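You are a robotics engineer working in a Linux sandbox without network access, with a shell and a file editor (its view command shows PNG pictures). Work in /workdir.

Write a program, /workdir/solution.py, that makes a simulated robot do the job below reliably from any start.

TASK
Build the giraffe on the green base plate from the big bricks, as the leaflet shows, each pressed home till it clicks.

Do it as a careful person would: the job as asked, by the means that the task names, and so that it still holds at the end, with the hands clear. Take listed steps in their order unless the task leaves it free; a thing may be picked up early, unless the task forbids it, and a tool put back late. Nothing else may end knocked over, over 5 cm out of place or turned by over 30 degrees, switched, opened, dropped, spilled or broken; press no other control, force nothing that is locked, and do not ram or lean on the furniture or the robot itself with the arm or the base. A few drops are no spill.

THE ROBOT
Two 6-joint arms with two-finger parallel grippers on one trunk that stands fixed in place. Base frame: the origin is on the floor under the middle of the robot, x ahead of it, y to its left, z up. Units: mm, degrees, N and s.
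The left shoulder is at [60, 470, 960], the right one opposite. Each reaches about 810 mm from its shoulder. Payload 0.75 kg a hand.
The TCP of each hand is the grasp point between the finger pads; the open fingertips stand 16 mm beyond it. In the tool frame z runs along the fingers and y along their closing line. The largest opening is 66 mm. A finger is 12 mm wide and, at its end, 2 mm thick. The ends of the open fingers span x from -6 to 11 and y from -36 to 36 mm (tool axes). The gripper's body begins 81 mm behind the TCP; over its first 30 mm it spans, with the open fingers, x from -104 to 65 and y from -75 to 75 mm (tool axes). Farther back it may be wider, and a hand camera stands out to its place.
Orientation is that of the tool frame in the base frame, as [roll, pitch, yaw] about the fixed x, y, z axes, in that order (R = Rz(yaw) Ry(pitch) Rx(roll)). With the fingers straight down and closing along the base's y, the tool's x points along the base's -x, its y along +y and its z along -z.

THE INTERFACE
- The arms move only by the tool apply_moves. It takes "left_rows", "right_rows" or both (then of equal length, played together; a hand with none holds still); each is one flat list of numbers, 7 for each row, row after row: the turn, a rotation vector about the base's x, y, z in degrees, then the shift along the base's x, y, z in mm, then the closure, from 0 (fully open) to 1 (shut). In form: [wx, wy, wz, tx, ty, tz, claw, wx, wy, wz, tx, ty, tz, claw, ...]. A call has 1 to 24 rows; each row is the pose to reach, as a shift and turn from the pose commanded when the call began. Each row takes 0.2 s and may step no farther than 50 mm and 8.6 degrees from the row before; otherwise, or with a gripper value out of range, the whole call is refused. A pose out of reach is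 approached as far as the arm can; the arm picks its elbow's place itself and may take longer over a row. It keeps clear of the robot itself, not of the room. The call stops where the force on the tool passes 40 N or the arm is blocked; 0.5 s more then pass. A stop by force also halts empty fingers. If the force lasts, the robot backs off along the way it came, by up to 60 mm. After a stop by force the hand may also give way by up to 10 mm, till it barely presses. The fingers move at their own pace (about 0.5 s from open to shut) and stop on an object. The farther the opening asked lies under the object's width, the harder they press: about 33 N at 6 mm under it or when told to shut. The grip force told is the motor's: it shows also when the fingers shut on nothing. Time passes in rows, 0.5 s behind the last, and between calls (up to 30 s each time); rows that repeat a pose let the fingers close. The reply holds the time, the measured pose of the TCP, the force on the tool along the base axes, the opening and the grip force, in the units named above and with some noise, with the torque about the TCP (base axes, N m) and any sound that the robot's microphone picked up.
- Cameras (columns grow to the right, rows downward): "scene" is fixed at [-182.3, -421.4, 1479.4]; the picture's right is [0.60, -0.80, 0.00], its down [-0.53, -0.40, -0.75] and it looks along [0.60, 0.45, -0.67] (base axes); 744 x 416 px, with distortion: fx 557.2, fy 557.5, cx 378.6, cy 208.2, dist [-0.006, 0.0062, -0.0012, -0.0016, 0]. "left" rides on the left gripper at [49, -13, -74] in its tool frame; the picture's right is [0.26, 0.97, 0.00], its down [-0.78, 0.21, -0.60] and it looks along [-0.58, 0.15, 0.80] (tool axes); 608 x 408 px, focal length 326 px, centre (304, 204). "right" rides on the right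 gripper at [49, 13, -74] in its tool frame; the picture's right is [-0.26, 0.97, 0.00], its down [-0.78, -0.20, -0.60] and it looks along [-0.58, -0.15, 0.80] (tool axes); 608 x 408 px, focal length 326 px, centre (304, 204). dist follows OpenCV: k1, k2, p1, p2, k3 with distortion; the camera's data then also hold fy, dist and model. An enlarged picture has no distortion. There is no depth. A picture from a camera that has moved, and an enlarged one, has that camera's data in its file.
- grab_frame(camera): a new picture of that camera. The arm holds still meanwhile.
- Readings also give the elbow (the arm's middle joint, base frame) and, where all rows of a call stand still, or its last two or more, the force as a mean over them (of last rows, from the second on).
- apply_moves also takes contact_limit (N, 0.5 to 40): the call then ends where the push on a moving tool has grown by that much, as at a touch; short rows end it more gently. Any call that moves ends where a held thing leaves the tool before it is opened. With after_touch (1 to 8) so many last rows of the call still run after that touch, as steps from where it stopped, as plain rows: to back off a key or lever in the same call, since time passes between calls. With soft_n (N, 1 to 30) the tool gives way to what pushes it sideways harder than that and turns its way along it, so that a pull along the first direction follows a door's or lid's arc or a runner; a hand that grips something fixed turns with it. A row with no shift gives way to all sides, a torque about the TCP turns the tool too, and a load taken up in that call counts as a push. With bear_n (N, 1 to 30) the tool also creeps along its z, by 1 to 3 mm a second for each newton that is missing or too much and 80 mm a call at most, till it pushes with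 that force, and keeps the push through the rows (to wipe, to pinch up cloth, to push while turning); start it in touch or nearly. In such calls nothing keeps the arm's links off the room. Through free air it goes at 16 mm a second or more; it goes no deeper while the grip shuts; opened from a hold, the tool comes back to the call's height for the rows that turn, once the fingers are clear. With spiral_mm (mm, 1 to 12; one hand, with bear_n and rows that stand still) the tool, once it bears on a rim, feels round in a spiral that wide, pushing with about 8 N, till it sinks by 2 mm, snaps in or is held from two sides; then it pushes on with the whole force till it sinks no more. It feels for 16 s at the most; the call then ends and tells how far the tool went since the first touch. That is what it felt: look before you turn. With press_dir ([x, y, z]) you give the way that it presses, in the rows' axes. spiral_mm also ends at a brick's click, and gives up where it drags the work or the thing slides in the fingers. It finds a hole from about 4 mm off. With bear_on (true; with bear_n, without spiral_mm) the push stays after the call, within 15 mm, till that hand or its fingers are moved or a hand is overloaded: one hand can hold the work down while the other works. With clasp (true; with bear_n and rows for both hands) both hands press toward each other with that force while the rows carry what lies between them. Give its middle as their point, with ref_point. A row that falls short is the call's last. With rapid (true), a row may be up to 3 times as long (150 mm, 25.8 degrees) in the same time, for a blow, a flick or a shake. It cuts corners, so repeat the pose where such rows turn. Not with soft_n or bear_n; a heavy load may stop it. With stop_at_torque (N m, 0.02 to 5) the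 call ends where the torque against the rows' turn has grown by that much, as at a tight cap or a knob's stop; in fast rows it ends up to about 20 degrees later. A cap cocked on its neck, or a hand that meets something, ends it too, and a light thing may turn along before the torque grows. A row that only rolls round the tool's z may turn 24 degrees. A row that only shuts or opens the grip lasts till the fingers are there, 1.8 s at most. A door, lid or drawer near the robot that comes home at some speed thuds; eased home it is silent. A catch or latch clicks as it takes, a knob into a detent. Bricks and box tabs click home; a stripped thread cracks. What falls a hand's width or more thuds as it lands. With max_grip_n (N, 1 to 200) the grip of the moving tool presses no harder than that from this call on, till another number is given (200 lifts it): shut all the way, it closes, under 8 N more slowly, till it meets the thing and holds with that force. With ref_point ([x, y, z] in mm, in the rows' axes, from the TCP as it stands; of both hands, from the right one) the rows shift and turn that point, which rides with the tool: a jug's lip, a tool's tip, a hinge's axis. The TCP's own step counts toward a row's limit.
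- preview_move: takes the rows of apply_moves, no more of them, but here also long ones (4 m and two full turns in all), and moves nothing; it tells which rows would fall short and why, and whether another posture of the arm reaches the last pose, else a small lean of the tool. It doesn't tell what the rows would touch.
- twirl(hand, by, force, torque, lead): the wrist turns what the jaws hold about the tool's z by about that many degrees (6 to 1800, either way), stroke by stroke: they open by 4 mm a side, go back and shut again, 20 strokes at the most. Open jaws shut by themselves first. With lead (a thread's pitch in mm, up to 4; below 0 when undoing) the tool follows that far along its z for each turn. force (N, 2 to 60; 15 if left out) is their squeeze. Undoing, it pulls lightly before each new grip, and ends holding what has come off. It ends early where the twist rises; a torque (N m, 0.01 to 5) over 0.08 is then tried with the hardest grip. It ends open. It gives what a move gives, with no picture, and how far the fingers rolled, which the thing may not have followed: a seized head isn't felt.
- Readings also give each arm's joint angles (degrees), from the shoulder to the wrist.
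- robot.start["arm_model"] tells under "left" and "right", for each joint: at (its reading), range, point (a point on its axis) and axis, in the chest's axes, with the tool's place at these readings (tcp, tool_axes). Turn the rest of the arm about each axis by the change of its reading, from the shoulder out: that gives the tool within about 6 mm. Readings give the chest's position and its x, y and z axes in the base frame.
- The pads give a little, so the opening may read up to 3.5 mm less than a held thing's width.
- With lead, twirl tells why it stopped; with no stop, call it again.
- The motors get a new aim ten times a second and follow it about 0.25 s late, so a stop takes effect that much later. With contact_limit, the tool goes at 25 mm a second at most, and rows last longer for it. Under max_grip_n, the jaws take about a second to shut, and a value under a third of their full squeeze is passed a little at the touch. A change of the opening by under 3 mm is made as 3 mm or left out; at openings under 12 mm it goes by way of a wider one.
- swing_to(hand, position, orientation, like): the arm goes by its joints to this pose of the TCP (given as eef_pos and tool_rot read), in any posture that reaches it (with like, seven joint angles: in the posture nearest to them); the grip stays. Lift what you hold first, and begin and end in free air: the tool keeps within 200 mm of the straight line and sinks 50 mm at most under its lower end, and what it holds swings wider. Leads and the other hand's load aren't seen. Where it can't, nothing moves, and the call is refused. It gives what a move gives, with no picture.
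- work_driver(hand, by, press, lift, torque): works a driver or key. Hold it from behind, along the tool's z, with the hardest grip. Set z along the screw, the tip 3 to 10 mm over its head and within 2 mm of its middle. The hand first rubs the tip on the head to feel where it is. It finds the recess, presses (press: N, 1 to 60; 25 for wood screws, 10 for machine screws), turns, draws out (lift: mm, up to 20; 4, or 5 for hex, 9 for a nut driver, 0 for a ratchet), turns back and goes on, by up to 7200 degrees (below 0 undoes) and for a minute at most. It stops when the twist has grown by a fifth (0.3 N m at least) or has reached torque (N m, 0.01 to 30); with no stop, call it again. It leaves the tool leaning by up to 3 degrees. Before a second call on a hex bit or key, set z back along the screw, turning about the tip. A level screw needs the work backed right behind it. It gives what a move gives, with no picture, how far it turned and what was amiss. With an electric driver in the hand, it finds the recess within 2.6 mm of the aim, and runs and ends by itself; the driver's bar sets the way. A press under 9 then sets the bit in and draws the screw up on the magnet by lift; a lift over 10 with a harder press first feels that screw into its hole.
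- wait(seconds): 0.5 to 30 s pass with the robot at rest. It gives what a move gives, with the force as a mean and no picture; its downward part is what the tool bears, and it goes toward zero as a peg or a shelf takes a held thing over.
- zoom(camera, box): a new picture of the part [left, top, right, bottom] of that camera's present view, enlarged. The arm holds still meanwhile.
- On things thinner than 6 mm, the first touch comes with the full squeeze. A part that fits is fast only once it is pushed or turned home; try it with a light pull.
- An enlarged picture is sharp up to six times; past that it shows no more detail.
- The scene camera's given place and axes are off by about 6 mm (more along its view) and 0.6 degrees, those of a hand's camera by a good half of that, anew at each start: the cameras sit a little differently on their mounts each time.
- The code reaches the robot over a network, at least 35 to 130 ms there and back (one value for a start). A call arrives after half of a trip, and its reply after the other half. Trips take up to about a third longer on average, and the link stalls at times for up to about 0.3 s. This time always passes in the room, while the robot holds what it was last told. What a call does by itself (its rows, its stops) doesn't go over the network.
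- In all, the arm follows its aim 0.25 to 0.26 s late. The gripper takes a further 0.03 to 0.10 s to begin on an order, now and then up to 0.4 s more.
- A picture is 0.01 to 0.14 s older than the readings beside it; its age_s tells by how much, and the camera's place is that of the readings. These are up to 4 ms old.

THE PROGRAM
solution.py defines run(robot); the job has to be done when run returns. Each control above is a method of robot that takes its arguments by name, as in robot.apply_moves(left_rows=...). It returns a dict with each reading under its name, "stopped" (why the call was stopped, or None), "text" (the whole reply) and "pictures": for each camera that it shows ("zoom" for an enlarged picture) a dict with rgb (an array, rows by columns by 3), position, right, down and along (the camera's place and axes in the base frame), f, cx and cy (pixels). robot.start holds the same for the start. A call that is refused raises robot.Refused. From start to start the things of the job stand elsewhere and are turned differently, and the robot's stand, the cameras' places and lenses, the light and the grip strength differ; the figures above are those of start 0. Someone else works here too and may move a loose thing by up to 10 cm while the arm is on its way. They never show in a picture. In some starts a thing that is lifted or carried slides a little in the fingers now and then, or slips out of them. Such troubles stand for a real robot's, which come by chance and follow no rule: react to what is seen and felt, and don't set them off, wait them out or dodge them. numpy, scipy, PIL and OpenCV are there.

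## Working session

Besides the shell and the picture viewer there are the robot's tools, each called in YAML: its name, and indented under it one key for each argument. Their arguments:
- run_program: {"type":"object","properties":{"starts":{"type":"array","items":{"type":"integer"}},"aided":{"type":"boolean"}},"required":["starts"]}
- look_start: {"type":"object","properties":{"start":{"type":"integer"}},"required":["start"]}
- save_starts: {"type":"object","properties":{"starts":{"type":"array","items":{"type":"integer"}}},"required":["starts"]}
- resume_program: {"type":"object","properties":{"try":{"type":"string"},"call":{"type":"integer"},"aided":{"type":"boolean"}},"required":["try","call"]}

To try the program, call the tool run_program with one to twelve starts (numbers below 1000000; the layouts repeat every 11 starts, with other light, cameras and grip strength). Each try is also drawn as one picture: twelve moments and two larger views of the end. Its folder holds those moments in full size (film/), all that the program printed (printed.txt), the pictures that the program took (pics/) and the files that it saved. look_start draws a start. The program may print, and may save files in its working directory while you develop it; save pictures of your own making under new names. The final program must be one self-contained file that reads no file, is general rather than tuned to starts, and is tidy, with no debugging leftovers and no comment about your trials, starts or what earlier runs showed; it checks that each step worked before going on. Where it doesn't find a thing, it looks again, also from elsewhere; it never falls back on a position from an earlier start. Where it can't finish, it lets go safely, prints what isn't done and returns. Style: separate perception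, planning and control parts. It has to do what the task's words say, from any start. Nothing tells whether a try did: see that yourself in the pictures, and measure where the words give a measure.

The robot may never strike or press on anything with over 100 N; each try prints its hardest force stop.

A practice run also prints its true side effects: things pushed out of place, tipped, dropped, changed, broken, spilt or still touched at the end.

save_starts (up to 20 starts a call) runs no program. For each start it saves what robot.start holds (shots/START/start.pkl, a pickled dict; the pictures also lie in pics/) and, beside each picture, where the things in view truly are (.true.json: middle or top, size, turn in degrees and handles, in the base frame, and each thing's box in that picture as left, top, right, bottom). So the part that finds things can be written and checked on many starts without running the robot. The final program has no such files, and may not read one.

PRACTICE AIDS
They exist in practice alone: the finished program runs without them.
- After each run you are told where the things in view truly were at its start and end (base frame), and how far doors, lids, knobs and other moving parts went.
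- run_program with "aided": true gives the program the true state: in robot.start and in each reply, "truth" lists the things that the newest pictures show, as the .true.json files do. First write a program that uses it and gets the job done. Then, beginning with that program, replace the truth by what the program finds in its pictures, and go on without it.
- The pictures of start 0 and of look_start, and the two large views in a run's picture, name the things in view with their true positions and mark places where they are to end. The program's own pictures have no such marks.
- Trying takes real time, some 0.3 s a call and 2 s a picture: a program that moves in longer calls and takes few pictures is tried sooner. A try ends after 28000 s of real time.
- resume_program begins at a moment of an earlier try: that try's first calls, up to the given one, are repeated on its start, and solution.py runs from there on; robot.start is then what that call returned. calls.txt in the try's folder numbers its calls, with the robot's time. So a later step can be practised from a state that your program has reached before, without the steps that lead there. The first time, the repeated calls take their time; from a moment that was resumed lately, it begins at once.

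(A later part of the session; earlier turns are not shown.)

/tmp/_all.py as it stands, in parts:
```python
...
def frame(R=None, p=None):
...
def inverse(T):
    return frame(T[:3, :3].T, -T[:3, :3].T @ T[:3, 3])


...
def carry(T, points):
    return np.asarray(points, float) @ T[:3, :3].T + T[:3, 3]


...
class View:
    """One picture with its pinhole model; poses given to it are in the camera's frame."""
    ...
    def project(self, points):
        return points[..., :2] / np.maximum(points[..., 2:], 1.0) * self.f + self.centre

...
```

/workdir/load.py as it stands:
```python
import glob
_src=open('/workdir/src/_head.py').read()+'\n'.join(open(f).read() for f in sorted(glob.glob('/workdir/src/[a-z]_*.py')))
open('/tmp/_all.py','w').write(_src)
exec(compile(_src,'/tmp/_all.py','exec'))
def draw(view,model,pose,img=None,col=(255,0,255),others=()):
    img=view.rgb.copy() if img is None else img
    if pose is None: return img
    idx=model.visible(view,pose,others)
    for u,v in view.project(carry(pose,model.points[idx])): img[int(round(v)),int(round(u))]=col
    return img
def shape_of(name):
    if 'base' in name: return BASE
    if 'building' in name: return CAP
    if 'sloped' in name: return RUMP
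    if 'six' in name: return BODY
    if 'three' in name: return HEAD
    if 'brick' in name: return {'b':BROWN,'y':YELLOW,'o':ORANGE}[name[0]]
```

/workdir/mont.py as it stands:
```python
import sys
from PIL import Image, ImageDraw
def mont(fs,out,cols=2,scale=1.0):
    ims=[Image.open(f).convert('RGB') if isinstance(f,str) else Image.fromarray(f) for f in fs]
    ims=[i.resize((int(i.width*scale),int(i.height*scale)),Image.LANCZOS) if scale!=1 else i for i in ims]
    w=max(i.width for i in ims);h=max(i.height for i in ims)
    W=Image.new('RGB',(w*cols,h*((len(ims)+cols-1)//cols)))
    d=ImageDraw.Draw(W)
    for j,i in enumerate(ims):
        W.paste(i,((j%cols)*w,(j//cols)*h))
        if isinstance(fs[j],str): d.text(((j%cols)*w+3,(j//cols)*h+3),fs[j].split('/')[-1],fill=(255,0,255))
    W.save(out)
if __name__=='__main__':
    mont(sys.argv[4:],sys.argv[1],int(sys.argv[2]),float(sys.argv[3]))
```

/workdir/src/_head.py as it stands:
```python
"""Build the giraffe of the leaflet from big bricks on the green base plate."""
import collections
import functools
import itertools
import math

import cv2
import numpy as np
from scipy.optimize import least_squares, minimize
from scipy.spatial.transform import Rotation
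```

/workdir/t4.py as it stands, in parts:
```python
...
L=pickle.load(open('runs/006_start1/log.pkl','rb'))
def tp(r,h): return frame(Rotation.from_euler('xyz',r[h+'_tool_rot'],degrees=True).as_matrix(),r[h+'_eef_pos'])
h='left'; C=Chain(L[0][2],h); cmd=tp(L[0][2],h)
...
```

```bash
cd /workdir; cat src/f_kin.py src/k_arm.py; cat solution.py; cat vis0.py
```

```text
# ---------------------------------------------------------------- planning: the arms' kinematics

class Chain:
    """Kinematics of one arm's six joints, from the model that the robot gives."""

    def __init__(self, start, hand):
        model = start["arm_model"][hand]
        chest = frame(np.array(start["chest axes"], float).T, start["chest position"])
        self.used = [i for i, axis in enumerate(model["axis"]) if norm(axis) > 0.5]
        self.rest = np.array(model["at"], float)[self.used]
        self.limits = np.array(model["range"], float)[self.used]
        self.points = carry(chest, np.array(model["point"])[self.used])
        axes = np.array(model["axis"], float)[self.used] @ chest[:3, :3].T
        self.axes = axes / np.linalg.norm(axes, axis=1, keepdims=True)
        u, _, vt = np.linalg.svd(np.array(model["tool_axes"], float).T)
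        self.tool = chest @ frame(u @ vt, model["tcp"])
        self.shoulder, elbow, wrist = self.points[1], self.points[2], self.points[4]
        self.upper, self.fore = norm(elbow - self.shoulder), norm(wrist - elbow)
        self.hand = norm(self.tool[:3, 3] - wrist)
        self.rest_bearing = heading(wrist - self.shoulder)
        self.rest_slopes = self._slopes(wrist)

    def _slopes(self, wrist):
        """Angles of upper arm and forearm from the vertical, elbow up, or None out of reach."""
        line = wrist - self.shoulder
        span = norm(line)
        if not abs(self.upper - self.fore) + 50 < span < self.upper + self.fore - 0.5:
            return None
        slope = math.atan2(norm(line[:2]), line[2])
        lift = math.acos((self.upper ** 2 + span ** 2 - self.fore ** 2) / (2 * self.upper * span))
        drop = math.acos((self.fore ** 2 + span ** 2 - self.upper ** 2) / (2 * self.fore * span))
        return np.degrees([slope - lift, slope + drop])

    def links(self, q):
        """The motion of each link from the model's posture."""
        turns = Rotation.from_rotvec(self.axes * (q - self.rest)[:, None], degrees=True).as_matrix()
        T, out = np.eye(4), []
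        for R, point in zip(turns, self.points):
            T = T @ frame(R, point - R @ point)
            out.append(T)
        return out

    def forward(self, q):
        return self.links(q)[-1] @ self.tool

    def jacobian(self, q):
        """Shift (mm) and turn (degrees) of the TCP for one degree of each joint."""
        links = self.links(q)
        tcp = (links[-1] @ self.tool)[:3, 3]
        axes = np.array([T[:3, :3] @ axis for T, axis in zip(links, self.axes)])
        points = np.array([carry(T, point) for T, point in zip(links, self.points)])
        return np.vstack([np.radians(np.cross(axes, tcp - points)).T, axes.T])

    def refine(self, q, T, rounds=3, damping=1e-6):
        for _ in range(rounds):
            J = self.jacobian(q)
            q = q + np.linalg.solve(J.T @ J + damping * np.eye(6), J.T @ difference(T, self.forward(q)))
        return q

    def solve(self, T):
        """Joint angles for a pose of the TCP (elbow up, wrist bent down), or None."""
        wrist = T[:3, 3] - self.hand * T[:3, 2]
        slopes = self._slopes(wrist)
        if slopes is None:
            return None
        q = self.rest.copy()
        q[0] += self.axes[0, 2] * wrap(heading(wrist - self.shoulder) - self.rest_bearing)
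        upper, fore = slopes - self.rest_slopes
        q[1:3] += upper, fore - upper
        R = self.links(q)[2][:3, :3]
        roll, bend = R @ self.axes[3], R @ self.axes[4]
        rest_z, z = R @ self.tool[:3, 2], T[:3, 2]
        outward = roll * np.sign(self.axes[3] @ (self.points[4] - self.points[2]))
        normal = np.cross(outward, z)
        q[3] += math.degrees(math.atan2(np.cross(bend, normal) @ roll, bend @ normal))
        q[4] += math.degrees(math.acos(np.clip(outward @ z, -1, 1)) - math.acos(np.clip(outward @ rest_z, -1, 1)))
        x = self.forward(q)[:3, 0]
        spin = math.degrees(math.atan2(np.cross(x, T[:3, 0]) @ z, x @ T[:3, 0]))
        q[5] = wrap(q[5] + spin * np.sign(self.axes[5] @ self.tool[:3, 2]))
        return q

# ---------------------------------------------------------------- control: one arm

OPENING = 66.0
DEAD_BAND = np.array([0.27, 0.65, 0.4, 0.08, 0.15, 0.2])
FINE_STEP = np.array([0.035, 0.04, 0.05, 0.08, 0.08, 0.15])


class Link:
    """The line to the robot; keeps the newest readings."""

    def __init__(self, robot):
        self.robot, self.readings = robot, robot.start

    def call(self, name, **arguments):
        reply = getattr(self.robot, name)(**arguments)
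        if "left_eef_pos" in reply:
            self.readings = reply
        return reply


class Arm:
    """Moves one arm by its readings, allowing for the dead band that friction gives each joint."""

    def __init__(self, link, hand):
        self.link, self.hand = link, hand
        self.chain = Chain(link.robot.start, hand)
        self.aim = self.pose
        self.claw = 0.0
        self.band = DEAD_BAND.copy()
        self.middle = np.zeros(6)
        self.slid = np.zeros(6)

    def read(self, name):
        return self.link.readings[self.hand + "_" + name]

    @property
    def pose(self):
        return frame(Rotation.from_euler("xyz", self.read("tool_rot"), degrees=True).as_matrix(), self.read("eef_pos"))

    @property
    def joints(self):
        told = np.array(self.read("joint angles"), float)[self.chain.used]
        J = self.chain.jacobian(told) * np.array([[3.0], [3.0], [3.0], [1.0], [1.0], [1.0]]) / [[3], [3], [3], [1], [1], [1]]
        miss = difference(self.pose, self.chain.forward(told))
        return told + np.linalg.solve(J.T @ J + np.eye(6), J.T @ miss)

    @property
    def aimed_joints(self):
        return self.chain.refine(self.joints, self.aim, 4, 1e-3)

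    def play(self, poses, **options):
        """Send poses as rows; returns the reply."""
        rows = []
        for T in poses:
            step = difference(T, self.aim)
            rows += [*step[3:], *step[:3], self.claw]
        reply = self.link.call("apply_moves", **{self.hand + "_rows": [float(v) for v in rows]}, **options)
        self.aim = poses[-1]
        return reply

    def learn(self, before, pushed):
        """Note where each joint's dead band lies, from how a move ended."""
        now = self.joints
        lag, moved = self.aimed_joints - now, now - before
        for j in np.nonzero(pushed)[0]:
            edge = self.middle[j] + pushed[j] * self.band[j]
            surplus = (lag[j] - edge) * pushed[j]
            if moved[j] * pushed[j] < FINE_STEP[j]:
                surplus = max(surplus, 0.0)
            elif self.slid[j] == -pushed[j]:
                change = np.clip(0.25 * surplus, -0.15 * self.band[j], 0.15 * self.band[j])
                self.band[j] += change
                surplus -= change
            self.middle[j] += pushed[j] * surplus
            self.slid[j] = pushed[j]

    def step_to(self, q, share=1.0):
        """One short move towards joint angles."""
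        now, aimed = self.joints, self.aimed_joints
        wanted = q - now
        pushed = np.sign(wanted) * (np.abs(wanted) > FINE_STEP)
        goal = np.where(pushed != 0, now + share * wanted + self.middle + pushed * self.band, aimed)
        count = int(np.ceil(max(1, np.abs(goal - aimed).max() / 1.5)))
        self.play([self.chain.forward(aimed + (goal - aimed) * (i + 1) / count) for i in range(count)])
        self.learn(now, pushed)

import sys; sys.path.insert(0,'/workdir')
from load import *
from devlib import *
def run(robot):
    b=B(robot,False); h='left'
    pl=robot.start['truth'][0]
    b.to('right',[300,-350,1020],down(0),n=1)
    yaw=wrap(pl['yaw'],90)
    b.to(h,[*pl['centre'][:2],800],down(yaw),n=2)
    class Lk(Link):
        def call(s,name,**kw):
            r=b.call(name,**kw); s.readings=b.r; return r
    link=Lk(robot); link.readings=b.r
    a=Arm(link,h); T0=frame(down(yaw).as_matrix(),[*pl['centre'][:2],800])
    rng=np.random.default_rng(0)
    for k in range(24):
        T=nudge(T0,rng.uniform(-1,1,6)*[6,6,6,1.5,1.5,3]); q=a.chain.solve(T); s=''
        for i in range(4):
            a.step_to(q,0.9); e=difference(a.pose,T); s+=f' {e[:3].round(1)}{norm(e[3:]):.1f}'
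        print(s,'band',a.band.round(2))
        b.pic(h,'plate')
    # press on the plate with shut fingers
    a.claw=1
    T=nudge(T0,np.array([0,0,-25,0,0,0.])); a.step_to(a.chain.solve(T)); a.step_to(a.chain.solve(T))
    for i in range(8):
        T=nudge(T,np.array([0,0,-3,0,0,0.])); a.step_to(a.chain.solve(T)); print(difference(a.pose,T).round(1),a.pose[2,3],a.read('ft_force'))
        if a.pose[2,3]-T[2,3]>1.5: break
    b.pic(h,'plate')
    for i in range(14):
        a.play([nudge(a.aim,np.array([0,0,-4,0,0,0.]))]*3); print('press',difference(a.pose,T).round(1),a.read('mean force') if h+'_mean force' in b.r else a.read('ft_force'),a.read('torque'),(a.aimed_joints-a.joints-a.middle).round(2),b.r['stopped'])
        if i%2: b.pic(h,'press')
        if b.r['stopped'] or a.read('ft_force')[2]>26: break
    for i in range(2): a.play([nudge(a.aim,np.array([0,0,45,0,0,0.]))])
    b.save()
import numpy as np, cv2
from scipy.spatial.transform import Rotation as Rot
PITCH=16.0
def se3(R=None,p=None):
    T=np.eye(4)
    if R is not None: T[:3,:3]=R
    if p is not None: T[:3,3]=p
    return T
def inv(T): return se3(T[:3,:3].T,-T[:3,:3].T@T[:3,3])
def rotv(w): return Rot.from_rotvec(w,degrees=True).as_matrix()
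def logr(R): return Rot.from_matrix(R).as_rotvec(degrees=True)
def flat(x,y,z,yaw): return se3(rotv([0,0,yaw]),[x,y,z])
def app(T,P): return P@T[:3,:3].T+T[:3,3]
class Shape:
    def __init__(s,nx,ny,h,slope=False,gap=0.2,ro=4.7,ri=3.2,hs=4.2,toe=5.0,sx=0.0):
        a,b=(nx*PITCH-gap)/2,(ny*PITCH-gap)/2
        prof=[(-a,0),(a,0),(a,h),(sx,h),(-a,toe)] if slope else [(-a,0),(a,0),(a,h),(-a,h)]
        s.a,s.b,s.h,s.ro,s.hs=a,b,h,ro,hs
        s.studs=np.array([((i-(nx-1)/2)*PITCH,(j-(ny-1)/2)*PITCH) for i in range(1 if slope else 0,nx) for j in range(ny)])
        n=len(prof); pl=[]; ed=[]
        nm=[]
        for k in range(n):
            (x0,z0),(x1,z1)=prof[k],prof[(k+1)%n]
            v=np.array([z1-z0,0,-(x1-x0)]); v=v/np.linalg.norm(v); nm.append(v); pl.append([*v,v@[x0,0,z0]])
        pl+=[[0,1,0,b],[0,-1,0,b]]
        s.planes=np.array(pl)
        s.corners=np.array([(x,y,z) for x,z in prof for y in(-b,b)])
        for k in range(n):
            (x0,z0),(x1,z1)=prof[k],prof[(k+1)%n]
            ed.append(((x0,-b,z0),(x0,b,z0)))
            for y in(-b,b): ed.append(((x0,y,z0),(x1,y,z1)))
        P=[];T=[];K=[]
        for p,q in ed:
            p,q=np.array(p),np.array(q); L=np.linalg.norm(q-p); m=max(2,int(L/1.5))
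            for t in (np.arange(m)+.5)/m: P.append(p+t*(q-p)); T.append((q-p)/L); K.append(0)
        for c in s.studs:
            for k,(r,z,m) in enumerate(((ro,h+hs,16),(ri,h+hs,12),(ro,h,16))):
                for t in (np.arange(m)+.5)/m*2*np.pi:
                    P.append([c[0]+r*np.cos(t),c[1]+r*np.sin(t),z]); T.append([-np.sin(t),np.cos(t),0]); K.append(k+1)
        s.P,s.T,s.K=np.array(P),np.array(T),np.array(K)
    def hides(s,P,eye):
        D=eye-P; L=np.linalg.norm(D,axis=1); D=D/L[:,None]
        num=(s.planes[:,3]-0.03)[None]-P@s.planes[:,:3].T; den=D@s.planes[:,:3].T
        t=num/np.where(np.abs(den)<1e-9,1e-9,den)
        lo=np.where(den<0,t,0).max(1); hi=np.where(den>=0,t,1e9).min(1)
        hid=(np.maximum(lo,0)<np.minimum(hi,L))
        dz=np.where(np.abs(D[:,2])<1e-9,1e-9,D[:,2])
        t0=(s.h-P[:,2])/dz; t1=(s.h+s.hs-0.05-P[:,2])/dz
        lo=np.maximum(np.minimum(t0,t1),0); hi=np.maximum(t0,t1)
        idx=np.nonzero((hi>lo)&~hid)[0]
        if len(idx):
            Q=s.studs[None]-P[idx,None,:2]; d=D[idx,None,:2]
            tc=np.clip((Q*d).sum(2)/((d*d).sum(2)+1e-12),lo[idx,None],hi[idx,None])
            hid[idx]=(((Q-tc[...,None]*d)**2).sum(2)<(s.ro-0.05)**2).any(1)
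        return hid
class Pic:
    def __init__(s,p):
        s.rgb=p['rgb']; s.f,s.c=p['f'],np.array([p['cx'],p['cy']])-0.5
        U,_,V=np.linalg.svd(np.array([p['right'],p['down'],p['along']]).T)
        s.T=se3(U@V,p['position'])
        L=np.log(cv2.GaussianBlur(s.rgb.astype(np.float32),(0,0),0.8)+25)
        S=np.sqrt(cv2.GaussianBlur(s.rgb.astype(np.float32),(0,0),0.8)+10)
        s.feat=cv2.GaussianBlur(s.rgb.astype(np.float32),(0,0),0.8)
    def proj(s,X): return X[...,:2]/X[...,2:]*s.f+s.c
def measure(pic,shape,T,rng,kinds=(0,1,2,3),mask=None):
    eye=inv(T)[:3,3]
    ok=~shape.hides(shape.P,eye)&np.isin(shape.K,kinds)
    X=app(T,shape.P); uv=pic.proj(X); H,W=pic.rgb.shape[:2]
    ok&=(X[:,2]>10)&(uv[:,0]>rng+3)&(uv[:,0]<W-rng-4)&(uv[:,1]>rng+3)&(uv[:,1]<H-rng-4)
    idx=np.nonzero(ok)[0]
    if mask is not None: idx=idx[~mask[uv[idx,1].astype(int),uv[idx,0].astype(int)]]
    if len(idx)<5: return None
    X=X[idx];uv=uv[idx]
    t=pic.proj(X+0.1*shape.T[idx]@T[:3,:3].T)-uv; t/=np.linalg.norm(t,axis=1)[:,None]+1e-9
    n=np.stack([-t[:,1],t[:,0]],1)
    o=np.arange(-rng-2,rng+3)
    prof=0
    for k in(-1.5,0,1.5):
        g=(uv[:,None]+o[None,:,None]*n[:,None]+k*t[:,None]).astype(np.float32)
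        prof=prof+cv2.remap(pic.feat,g[...,0],g[...,1],cv2.INTER_LINEAR,borderMode=cv2.BORDER_REPLICATE)/3
    G=np.linalg.norm(prof[:,2:]-prof[:,:-2],axis=2)/2
    c=G[:,1:-1]; pk=(c>=G[:,:-2])&(c>G[:,2:])
    oo=o[2:-2]
    sc=np.where(pk,np.minimum(c,12)*np.exp(-0.5*(oo/(0.6*rng))**2),0)
    j=sc.argmax(1); r=np.arange(len(j))
    a,b,d=G[r,j],G[r,j+1],G[r,j+2]
    off=oo[j]+0.5*(a-d)/np.minimum(a-2*b+d,-1e-6)
    w=np.where(sc[r,j]>0,np.clip((b-1.0)/4,0,1),0)
    return idx,X,uv,n,np.where(w>0,off,0),w
def fit(pic,shape,T,ranges=(12,12,8,8,5,5,3,3,3),kinds=(0,1,2,3),mask=None,sig=(5,3)):
    for rng in ranges:
        m=measure(pic,shape,T,rng,kinds,mask)
        if m is None: return T,0,None
        idx,X,uv,n,off,w=m
        g=np.concatenate([n,-(n*X[:,:2]).sum(1,keepdims=True)/X[:,2:]],1)*pic.f/X[:,2:]
        c=T[:3,3]
        J=np.concatenate([g,np.cross(X-c,g)*np.pi/180],1)
        d=np.zeros(6); pr=np.diag([1/sig[0]**2]*3+[1/sig[1]**2]*3)
        for it in range(6):
            e=off-J@d; s=max(0.6,rng/4)
            ww=w/(1+(e/s)**2)**2/s**2
            A=J.T@(J*ww[:,None])
            d=np.linalg.solve(A+pr*5,J.T@(ww*off))
        T=se3(rotv(d[3:])@T[:3,:3],c+d[:3])
    return T,float(np.mean((w>0.2)&(np.abs(e)<1.0))),(idx,e,w,A)
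def draw(pic,shape,T,img=None,col=(255,0,255)):
    img=pic.rgb.copy() if img is None else img
    ok=~shape.hides(shape.P,inv(T)[:3,3]); X=app(T,shape.P[ok]); X=X[X[:,2]>5]
    for u,v in pic.proj(X):
        if 0<=u<img.shape[1]-1 and 0<=v<img.shape[0]-1: img[int(round(v)),int(round(u))]=col
    return img
def outline_fit(pic,shape,Tw,mask,unknown,span=30,yawspan=10):
    from scipy.optimize import minimize
    sc=4
    M=cv2.resize(mask.astype(np.float32),None,fx=1/sc,fy=1/sc,interpolation=cv2.INTER_AREA)
    U=1-cv2.resize(unknown.astype(np.float32),None,fx=1/sc,fy=1/sc,interpolation=cv2.INTER_AREA)
    T0=inv(pic.T)@Tw
    def TT(x): return T0@se3(rotv(x[3:]),x[:3])
    def cost(x):
        uv=(pic.proj(app(TT(x),shape.corners))+.5)/sc-.5
        im=np.zeros(M.shape,np.uint8)
        cv2.fillConvexPoly(im,cv2.convexHull((uv*16).astype(np.int32)),255,cv2.LINE_AA,4)
        return (np.abs(im/255-M)*U).sum()/M.sum()+1e-4*(x[2]**2/4+x[3]**2+x[4]**2)
    x=np.zeros(6)
    for st in (10,3):
        r=minimize(cost,x,method='Nelder-Mead',options=dict(initial_simplex=np.vstack([x,x+np.diag([st,st,st/2,st/4,st/4,st/3])]),maxfev=500,xatol=.05,fatol=1e-4)); x=r.x
    return TT(x),r.fun
def classes(rgb):
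    f=cv2.GaussianBlur(rgb.astype(np.float32),(0,0),1.0)+4
    s=(f.max(2)-f.min(2))/f.max(2); v=f.mean(2)
    tb=(s<0.25)&(v>np.percentile(v,50))
    wb=np.median(f[tb],0); f=f/wb
    r,g,b=f[...,0],f[...,1],f[...,2]
    green=(g>1.2*r)&(g>1.1*b)
    warm=(r>1.25*b)&(r>1.1*g)
    dark=(f.max(2)<0.45)&~green&~warm
    return green,warm,dark
```

View /workdir/start0/pics/000_scene.png

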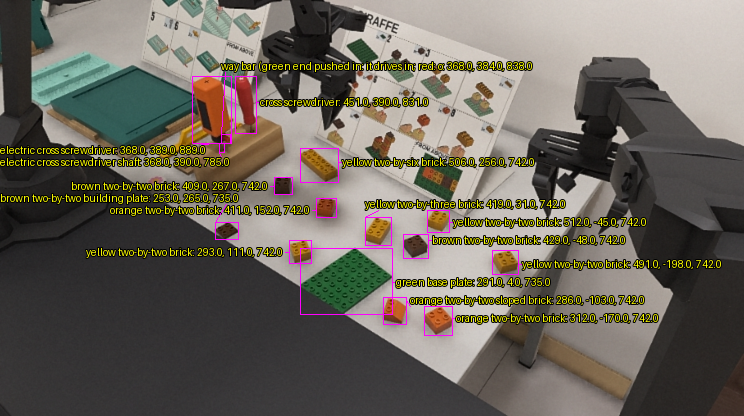

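```bash
cd /workdir; python3 -c "
import json,glob,pickle
for s in range(11):
    import os
    fs=glob.glob(f'shots/{s}/pics/*.true.json')+glob.glob(f'shots/{s}/*.true.json')
    d={}
    for f in fs:
        j=json.load(open(f))
        j=j if isinstance(j,list) else j.get('things',j)
        for t in j: d[t['name']]=t
    print('---',s)
    for n,t in d.items():
        if s==0: print(t)
        else: print('  ',n[:40],t.get('centre'),t.get('yaw'),end=';')
    print()
" | cut -c1-900 | head -40; ls runs/007_start1 runs/007_start1/pics | head -30
```

```text
--- 0
{'name': 'green base plate', 'centre': [291.0, 4.0, 735.0], 'size': [128.0, 96.0, 11.0], 'yaw': 171.0, 'tilt': 0, 'foot_top_z': [730.0, 741.0], 'box': [169, 0, 235, 26]}
{'name': 'brown two-by-two brick', 'centre': [429.0, -48.0, 742.0], 'size': [32.0, 32.0, 23.0], 'yaw': -115.0, 'tilt': 0, 'foot_top_z': [730.0, 753.0], 'box': [109, 50, 158, 100]}
{'name': 'yellow two-by-two brick', 'centre': [491.0, -198.0, 742.0], 'size': [32.0, 32.0, 23.0], 'yaw': 54.0, 'tilt': 0, 'foot_top_z': [730.0, 753.0], 'box': [0, 91, 15, 121]}
{'name': 'yellow two-by-six brick', 'centre': [506.0, 256.0, 742.0], 'size': [96.0, 32.0, 23.0], 'yaw': 76.0, 'tilt': 0, 'foot_top_z': [730.0, 753.0], 'box': [343, 159, 406, 210]}
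{'name': 'orange two-by-two sloped brick', 'centre': [286.0, -103.0, 742.0], 'size': [32.0, 32.0, 23.0], 'yaw': -68.0, 'tilt': 0, 'foot_top_z': [730.0, 753.0]}
{'name': 'orange two-by-two brick', 'centre': [312.0, -170.0, 742.0], 'size': [32.0, 32.0, 23.0], 'yaw': 69.0, 'tilt': 0, 'foot_top_z': [730.0, 753.0]}
{'name': 'yellow two-by-three brick', 'centre': [419.0, 31.0, 742.0], 'size': [48.0, 32.0, 23.0], 'yaw': -167.0, 'tilt': 0, 'foot_top_z': [730.0, 753.0], 'box': [191, 57, 232, 109]}
{'name': 'brown two-by-two building plate', 'centre': [253.0, 265.0, 735.0], 'size': [32.0, 32.0, 11.0], 'yaw': 81.0, 'tilt': 0, 'foot_top_z': [730.0, 741.0]}
{'name': 'electric cross screwdriver', 'centre': [368.0, 389.0, 889.0], 'size': [42.0, 42.0, 134.0], 'yaw': 0.0, 'tilt': 0, 'foot_top_z': [822.0, 956.0], 'box': [573, 134, 608, 203]}
{'name': 'way bar (green end pushed in: it drives in; red: o', 'centre': [368.0, 384.0, 838.0], 'moves': 'slides', 'axis': [0.0, -1.0, -0.01], 'now': 5.0, 'shut_open': [-5.0, 5.0], 'box': [563, 140, 590, 155]}
{'name': 'cross screwdriver', 'centre': [451.0, 390.0, 831.0], 'size': [32.0, 28.0, 190.0], 'yaw': 0.0, 'tilt': 1, 'foot_top_z': [736.0, 926.0], 'box': [513, 194, 608, 277]}
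{'name': 'electric cross screwdriver shaft', 'centre': [368.0, 390.0, 785.0], 'moves': 'turns', 'axis': [0.0, -0.01, 1.0], 'pivot': [367.0, 390.0, 736.0], 'now': -0.0, 'shut_open': [0.0, 360.0], 'box': [564, 129, 583, 142]}

--- 1
   green base plate [294.0, 68.0, 735.0] 32.0;   brown two-by-two brick [344.0, -156.0, 742.0] -91.0;   yellow two-by-two brick [494.0, -204.0, 742.0] 111.0;   yellow two-by-six brick [461.0, 239.0, 742.0] 84.0;   orange two-by-two sloped brick [440.0, 8.0, 742.0] -69.0;   orange two-by-two brick [525.0, -120.0, 742.0] 76.0;   yellow two-by-three brick [525.0, -38.0, 742.0] 108.0;   brown two-by-two building plate [398.0, 277.0, 735.0] 55.0;   electric cross screwdriver [368.0, 389.0, 889.0] 0.0;   way bar (green end pushed in: it drives  [368.0, 384.0, 838.0] None;   cross screwdriver [451.0, 390.0, 831.0] 0.0;   electric cross screwdriver shaft [368.0, 390.0, 785.0] None;
--- 2
   green base plate [406.0, 101.0, 735.0] 126.0;   brown two-by-two brick [387.0, -23.0, 742.0] -51.0;   yellow two-by-two brick [572.0, -114.0, 742.0] 66.0;   yellow two-by-six brick [547.0, 280.0, 742.0] 118.0;   orange two-by-two sloped brick [408.0, -85.0, 742.0] -82.0;   orange two-by-two brick [424.0, -138.0, 742.0] 75.0;   yellow two-by-three brick [533.0, 17.0, 742.0] 45.0;   brown two-by-two building plate [459.0, 242.0, 735.0] 119.0;   electric cross screwdriver [418.0, 439.0, 889.0] 0.0;   way bar (green end pushed in: it drives  [418.0, 434.0, 838.0] None;   cross screwdriver [501.0, 440.0, 831.0] 0.0;   electric cross screwdriver shaft [418.0, 440.0, 785.0] None;
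--- 3
   green base plate [423.0, 33.0, 735.0] 77.0;   brown two-by-two brick [317.0, -20.0, 742.0] -89.0;   yellow two-by-two brick [585.0, -147.0, 742.0] 119.0;   yellow two-by-six brick [536.0, 244.0, 742.0] 79.0;   orange two-by-two sloped brick [324.0, -85.0, 742.0] -90.0;   orange two-by-two brick [484.0, -185.0, 742.0] 111.0;   yellow two-by-three brick [551.0, 42.0, 742.0] -82.0;   brown two-by-two building plate [474.0, 213.0, 735.0] 120.0;   electric cross screwdriver [418.0, 389.0, 889.0] 0.0;   way bar (green end pushed in: it drives  [418.0, 384.0, 838.0] None;   cross screwdriver [501.0, 390.0, 831.0] 0.0;   tool block [460.0, 390.0, 765.0] 0.0;
--- 4
   green base plate [440.0, 115.0, 735.0] -80.0;   brown two-by-two brick [318.0, 51.0, 742.0] -109.0;   yellow two-by-two brick [509.0, -107.0, 742.0] 83.0;   yellow two-by-six brick [562.0, 235.0, 742.0] 103.0;   orange two-by-two sloped brick [446.0, -46.0, 742.0] -72.0;   orange two-by-two brick [558.0, 57.0, 742.0] 109.0;   yellow two-by-three brick [287.0, 151.0, 742.0] 4.0;   brown two-by-two building plate [288.0, 290.0, 735.0] 103.0;   electric cross screwdriver [418.0, 489.0, 889.0] 0.0;   way bar (green end pushed in: it drives  [418.0, 484.0, 838.0] None;   cross screwdriver [501.0, 490.0, 831.0] 0.0;   electric cross screwdriver shaft [417.0, 490.0, 785.0] None;
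--- 5
   green base plate [520.0, -41.0, 735.0] -43.0;   brown two-by-two brick [385.0, -59.0, 742.0] -57.0;   yellow two-by-two brick [559.0, -248.0, 742.0] 87.0;   yellow two-by-six brick [576.0, 128.0, 742.0] 96.0;   orange two-by-two sloped brick [502.0, -174.0, 742.0] -97.0;   orange two-by-two brick [444.0, -161.0, 742.0] 82.0;   yellow two-by-three brick [360.0, -199.0, 742.0] 78.0;   brown two-by-two building plate [435.0, 172.0, 735.0] 111.0;   electric cross screwdriver [468.0, 339.0, 889.0] 0.0;   way bar (green end pushed in: it drives  [468.0, 334.0, 838.0] None;   electric cross screwdriver shaft [468.0, 340.0, 785.0] None;   cross screwdriver [551.0, 340.0, 831.0] 0.0;
--- 6
   green base plate [402.0, 198.0, 735.0] -175.0;   brown two-by-two brick [526.0, 53.0, 742.0] -84.0;   yellow two-by-two brick [389.0, -86.0, 742.0] 117.0;   yellow two-by-six brick [513.0, 249.0, 742.0] 82.0;   orange two-by-two sloped brick [444.0, 20.0, 742.0] -126.0;   orange two-by-two brick [539.0, -33.0, 742.0] 73.0;   yellow two-by-three brick [368.0, 112.0, 742.0] -2.0;   brown two-by-two building plate [507.0, 359.0, 735.0] 98.0;   electric cross screwdriver [418.0, 489.0, 889.0] 0.0;   way bar (green end pushed in: it drives  [418.0, 484.0, 838.0] None;   cross screwdriver [501.0, 490.0, 831.0] 0.0;   electric cross screwdriver shaft [418.0, 490.0, 785.0] None;
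--- 7
   green base plate [459.0, 70.0, 735.0] 60.0;   brown two-by-two brick [357.0, -83.0, 742.0] -88.0;   yellow two-by-two brick [536.0, -114.0, 742.0] 77.0;   yellow two-by-six brick [548.0, 250.0, 742.0] 88.0;   orange two-by-two sloped brick [430.0, -62.0, 742.0] -120.0;   orange two-by-two brick [351.0, 6.0, 742.0] 108.0;   yellow two-by-three brick [308.0, 130.0, 742.0] -28.0;   brown two-by-two building plate [343.0, 310.0, 735.0] 83.0;   electric cross screwdriver [418.0, 439.0, 889.0] 0.0;   way bar (green end pushed in: it drives  [418.0, 434.0, 838.0] None;   cross screwdriver [501.0, 440.0, 831.0] 0.0;   electric cross screwdriver shaft [418.0, 440.0, 785.0] None;
--- 8
   green base plate [450.0, 157.0, 735.0] -30.0;   brown two-by-two brick [371.0, 46.0, 742.0] -101.0;   yellow two-by-two brick [522.0, -58.0, 742.0] 72.0;   yellow two-by-six brick [538.0, 341.0, 742.0] 56.0;   orange two-by-two sloped brick [579.0, 126.0, 742.0] -96.0;   orange two-by-two brick [458.0, -99.0, 742.0] 81.0;   yellow two-by-three brick [641.0, -46.0, 742.0] 162.0;   brown two-by-two building plate [376.0, 397.0, 735.0] 105.0;   electric cross screwdriver [418.0, 489.0, 889.0] 0.0;   way bar (green end pushed in: it drives  [418.0, 484.0, 838.0] None;   cross screwdriver [501.0, 490.0, 831.0] 0.0;   electric cross screwdriver shaft [418.0, 490.0, 785.0] None;
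--- 9
   green base plate [457.0, 28.0, 735.0] -111.0;   brown two-by-two brick [324.0, -45.0, 742.0] -89.0;   yellow two-by-two brick [574.0, -54.0, 742.0] 59.0;   yellow two-by-six brick [539.0, 185.0, 742.0] 119.0;   orange two-by-two sloped brick [433.0, -95.0, 742.0] -90.0;   orange two-by-two brick [391.0, -158.0, 742.0] 117.0;   yellow two-by-three brick [562.0, -130.0, 742.0] 47.0;   brown two-by-two building plate [362.0, 193.0, 735.0] 117.0;   electric cross screwdriver [368.0, 389.0, 889.0] 0.0;   way bar (green end pushed in: it drives  [368.0, 384.0, 838.0] None;   cross screwdriver [451.0, 390.0, 831.0] 0.0;   electric cross screwdriver shaft [367.0, 390.0, 785.0] None;
--- 10
   green base plate [440.0, 30.0, 735.0] 3.0;   brown two-by-two brick [294.0, -55.0, 742.0] -95.0;   yellow two-by-two brick [485.0, -195.0, 742.0] 80.0;   yellow two-by-six brick [530.0, 196.0, 742.0] 72.0;   orange two-by-two sloped brick [422.0, -85.0, 742.0] -77.0;   orange two-by-two brick [346.0, -129.0, 742.0] 125.0;   yellow two-by-three brick [283.0, -162.0, 742.0] 174.0;   brown two-by-two building plate [413.0, 281.0, 735.0] 80.0;   electric cross screwdriver [368.0, 389.0, 889.0] 0.0;   cross screwdriver [451.0, 390.0, 831.0] 0.0;   electric cross screwdriver shaft [368.0, 390.0, 785.0] None;   tool block [410.0, 390.0, 765.0] 0.0;
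runs/007_start1:
calls.txt
film
film.png
log.pkl
pics
printed.txt
solution.py

runs/007_start1/pics:
000_left.json
000_left.png
000_right.json
000_right.png
000_scene.json
000_scene.png
009_left.json
009_left.png
015_left.json
015_left.png
021_left.json
021_left.png
026_left.json
026_left.png
032_left.json
032_left.png
038_left.json
038_left.png
043_left.json
043_left.png
```

```bash
cd /workdir; ls shots/3 shots/3/pics; cat > t5.py <<'E'
from load import *
import pickle,json,glob
rows=collections.defaultdict(list)
for s in range(20):
    st=pickle.load(open(f'shots/{s}/start.pkl','rb'))
    for cam in('left','right','scene'):
        rgb=st['pictures'][cam]['rgb']
        tr=json.load(open(glob.glob(f'shots/{s}/**/*{cam}.true.json',recursive=True)[0]))
        tr=tr if isinstance(tr,list) else tr['things']
        f=cv2.GaussianBlur(rgb.astype(np.float32),(0,0),1.0)+4
        sat=(f.max(2)-f.min(2))/f.max(2); v=f.mean(2)
        tb=(sat<0.25)&(v>np.percentile(v,60)); wb=np.median(f[tb],0); g=f/wb
        rows['white'].append(list(wb)+[0,0,0])
        S=(g.max(2)-g.min(2))/g.max(2)
        for t in tr:
            sh=shape_of(t['name'])
            if sh is None or 'box' not in t: continue
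            l,tp,r,b=t['box']
            if r-l<14 or b-tp<14: continue
            P=g[tp+(b-tp)//4:b-(b-tp)//4,l+(r-l)//4:r-(r-l)//4].reshape(-1,3); s_=S[tp+(b-tp)//4:b-(b-tp)//4,l+(r-l)//4:r-(r-l)//4].ravel()
            if np.mean(s_>0.2)<0.8: rows['miss'+sh.colour].append([s,0,0,0,0,np.median(s_)]); continue
            m=np.median(P,0); rows[sh.colour].append([*m,(m[1]-m[2])/(m[0]-m[2]),np.median(s_),np.percentile(s_,10)])
for k,v in rows.items():
    v=np.array(v); print(k,len(v)); print(np.percentile(v,[0,5,50,95,100],axis=0).round(2))
E
python3 t5.py
```

```text
shots/3:
pics
start.pkl

shots/3/pics:
000_left.json
000_left.png
000_left.true.json
000_right.json
000_right.png
000_right.true.json
000_scene.json
000_scene.png
000_scene.true.json
white 60
[[147.36 137.25 131.9    0.     0.     0.  ]
 [170.16 163.15 150.38   0.     0.     0.  ]
 [192.71 185.99 179.79   0.     0.     0.  ]
 [234.81 223.53 215.59   0.     0.     0.  ]
 [248.54 233.89 225.36   0.     0.     0.  ]]
missgreen 8
[[ 0.    0.    0.    0.    0.    0.32]
 [ 1.75  0.    0.    0.    0.    0.33]
 [ 9.5   0.    0.    0.    0.    0.52]
 [16.55  0.    0.    0.    0.    0.58]
 [19.    0.    0.    0.    0.    0.59]]
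brown 97
[[0.22 0.16 0.12 0.27 0.26 0.07]
 [0.26 0.19 0.14 0.31 0.32 0.23]
 [0.35 0.26 0.21 0.36 0.42 0.35]
 [0.43 0.32 0.27 0.39 0.52 0.44]
 [0.49 0.35 0.3  0.43 0.57 0.46]]
yellow 191
[[0.53 0.35 0.09 0.35 0.51 0.03]
 [0.6  0.42 0.12 0.6  0.7  0.24]
 [0.83 0.59 0.17 0.64 0.8  0.71]
 [1.   0.73 0.23 0.67 0.85 0.79]
 [1.08 0.8  0.34 0.71 0.88 0.83]]
orange 117
[[0.58 0.28 0.11 0.23 0.49 0.05]
 [0.66 0.33 0.15 0.32 0.69 0.55]
 [0.91 0.46 0.2  0.36 0.77 0.7 ]
 [1.1  0.59 0.28 0.41 0.83 0.77]
 [1.24 0.64 0.37 0.42 0.85 0.8 ]]
green 49
[[ 0.17  0.44  0.26 -3.06  0.43  0.03]
 [ 0.18  0.46  0.26 -2.79  0.47  0.08]
 [ 0.24  0.55  0.33 -2.5   0.58  0.53]
 [ 0.31  0.63  0.38 -2.27  0.63  0.58]
 [ 0.35  0.66  0.43 -2.17  0.64  0.6 ]]
missyellow 2
[[ 2.    0.    0.    0.    0.    0.11]
 [ 2.85  0.    0.    0.    0.    0.12]
 [10.5   0.    0.    0.    0.    0.15]
 [18.15  0.    0.    0.    0.    0.18]
 [19.    0.    0.    0.    0.    0.19]]
missorange 1
[[3.   0.   0.   0.   0.   0.68]
 [3.   0.   0.   0.   0.   0.68]
 [3.   0.   0.   0.   0.   0.68]
 [3.   0.   0.   0.   0.   0.68]
 [3.   0.   0.   0.   0.   0.68]]
missbrown 3
[[ 4.    0.    0.    0.    0.    0.13]
 [ 4.7   0.    0.    0.    0.    0.14]
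 [11.    0.    0.    0.    0.    0.18]
 [13.7   0.    0.    0.    0.    0.27]
 [14.    0.    0.    0.    0.    0.28]]
```

```bash
cd /workdir; python3 mont.py /tmp/m.png 4 0.7 $(for s in 0 1 2 3 4 5 6 7 8 9 10 11; do echo shots/$s/pics/000_left.png; done) 2>&1 | tail -1
```

```text
(no output)
```

View /tmp/m.png

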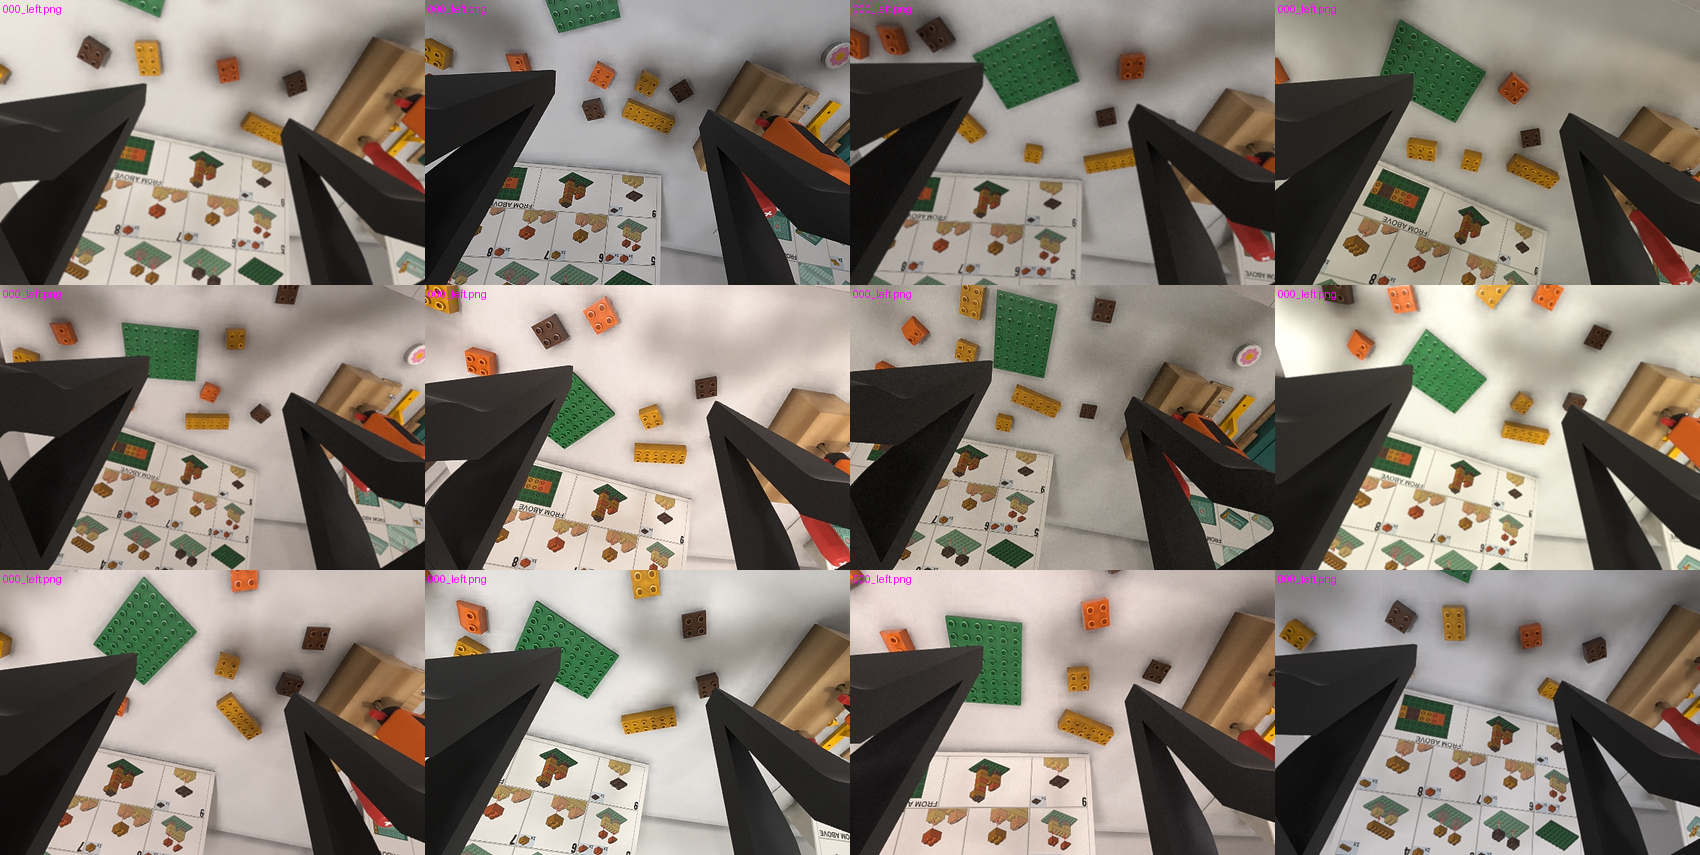

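```bash
cd /workdir; cat > t6.py <<'E'
from load import *
import pickle
st=pickle.load(open('shots/7/start.pkl','rb'))
ims=[]
for cam in('left','right'):
    im=st['pictures'][cam]['rgb']; im=(255*(im/255.)**0.6).astype(np.uint8)
    im=cv2.resize(im,None,fx=1.5,fy=1.5,interpolation=cv2.INTER_CUBIC)
    for x in range(0,608,50): cv2.putText(im,str(x),(int(x*1.5),10),0,0.35,(255,0,0)); cv2.line(im,(int(x*1.5),0),(int(x*1.5),612),(0,160,255),1)
    for y in range(0,408,50): cv2.putText(im,str(y),(0,int(y*1.5)),0,0.35,(255,0,0)); cv2.line(im,(0,int(y*1.5)),(912,int(y*1.5)),(0,160,255),1)
    ims.append(im)
    v=View(st['pictures'][cam]); T=frame(Rotation.from_euler('xyz',st[cam+'_tool_rot'],degrees=True).as_matrix(),st[cam+'_eef_pos'])
    X=inverse(T)@v.told; print(X.round(3),v.f,v.centre)
    print(v.project(carry(inverse(X),[[6,-33,16],[-6,-33,16],[6,33,16],[-6,33,16]])).round(1))
cv2.imwrite('/tmp/m.png',np.hstack(ims)[...,::-1])
E
python3 t6.py
```

```text
[[  0.256  -0.776  -0.577  48.001]
 [  0.967   0.205   0.153 -13.103]
 [ -0.     -0.597   0.802 -73.377]
 [  0.      0.      0.      1.   ]] 326.4 [303.5 203.5]
[[198.2 116.2]
 [195.5 152.7]
 [410.7 167.6]
 [394.9 197.5]]
[[-2.5500e-01 -7.7600e-01 -5.7700e-01  4.8370e+01]
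 [ 9.6700e-01 -2.0400e-01 -1.5300e-01  1.2524e+01]
 [ 1.0000e-03 -5.9700e-01  8.0200e-01 -7.2737e+01]
 [ 0.0000e+00  0.0000e+00  0.0000e+00  1.0000e+00]] 326.4 [303.5 203.5]
[[198.  169.2]
 [213.8 199.1]
 [411.7 117.9]
 [414.2 154.4]]
```

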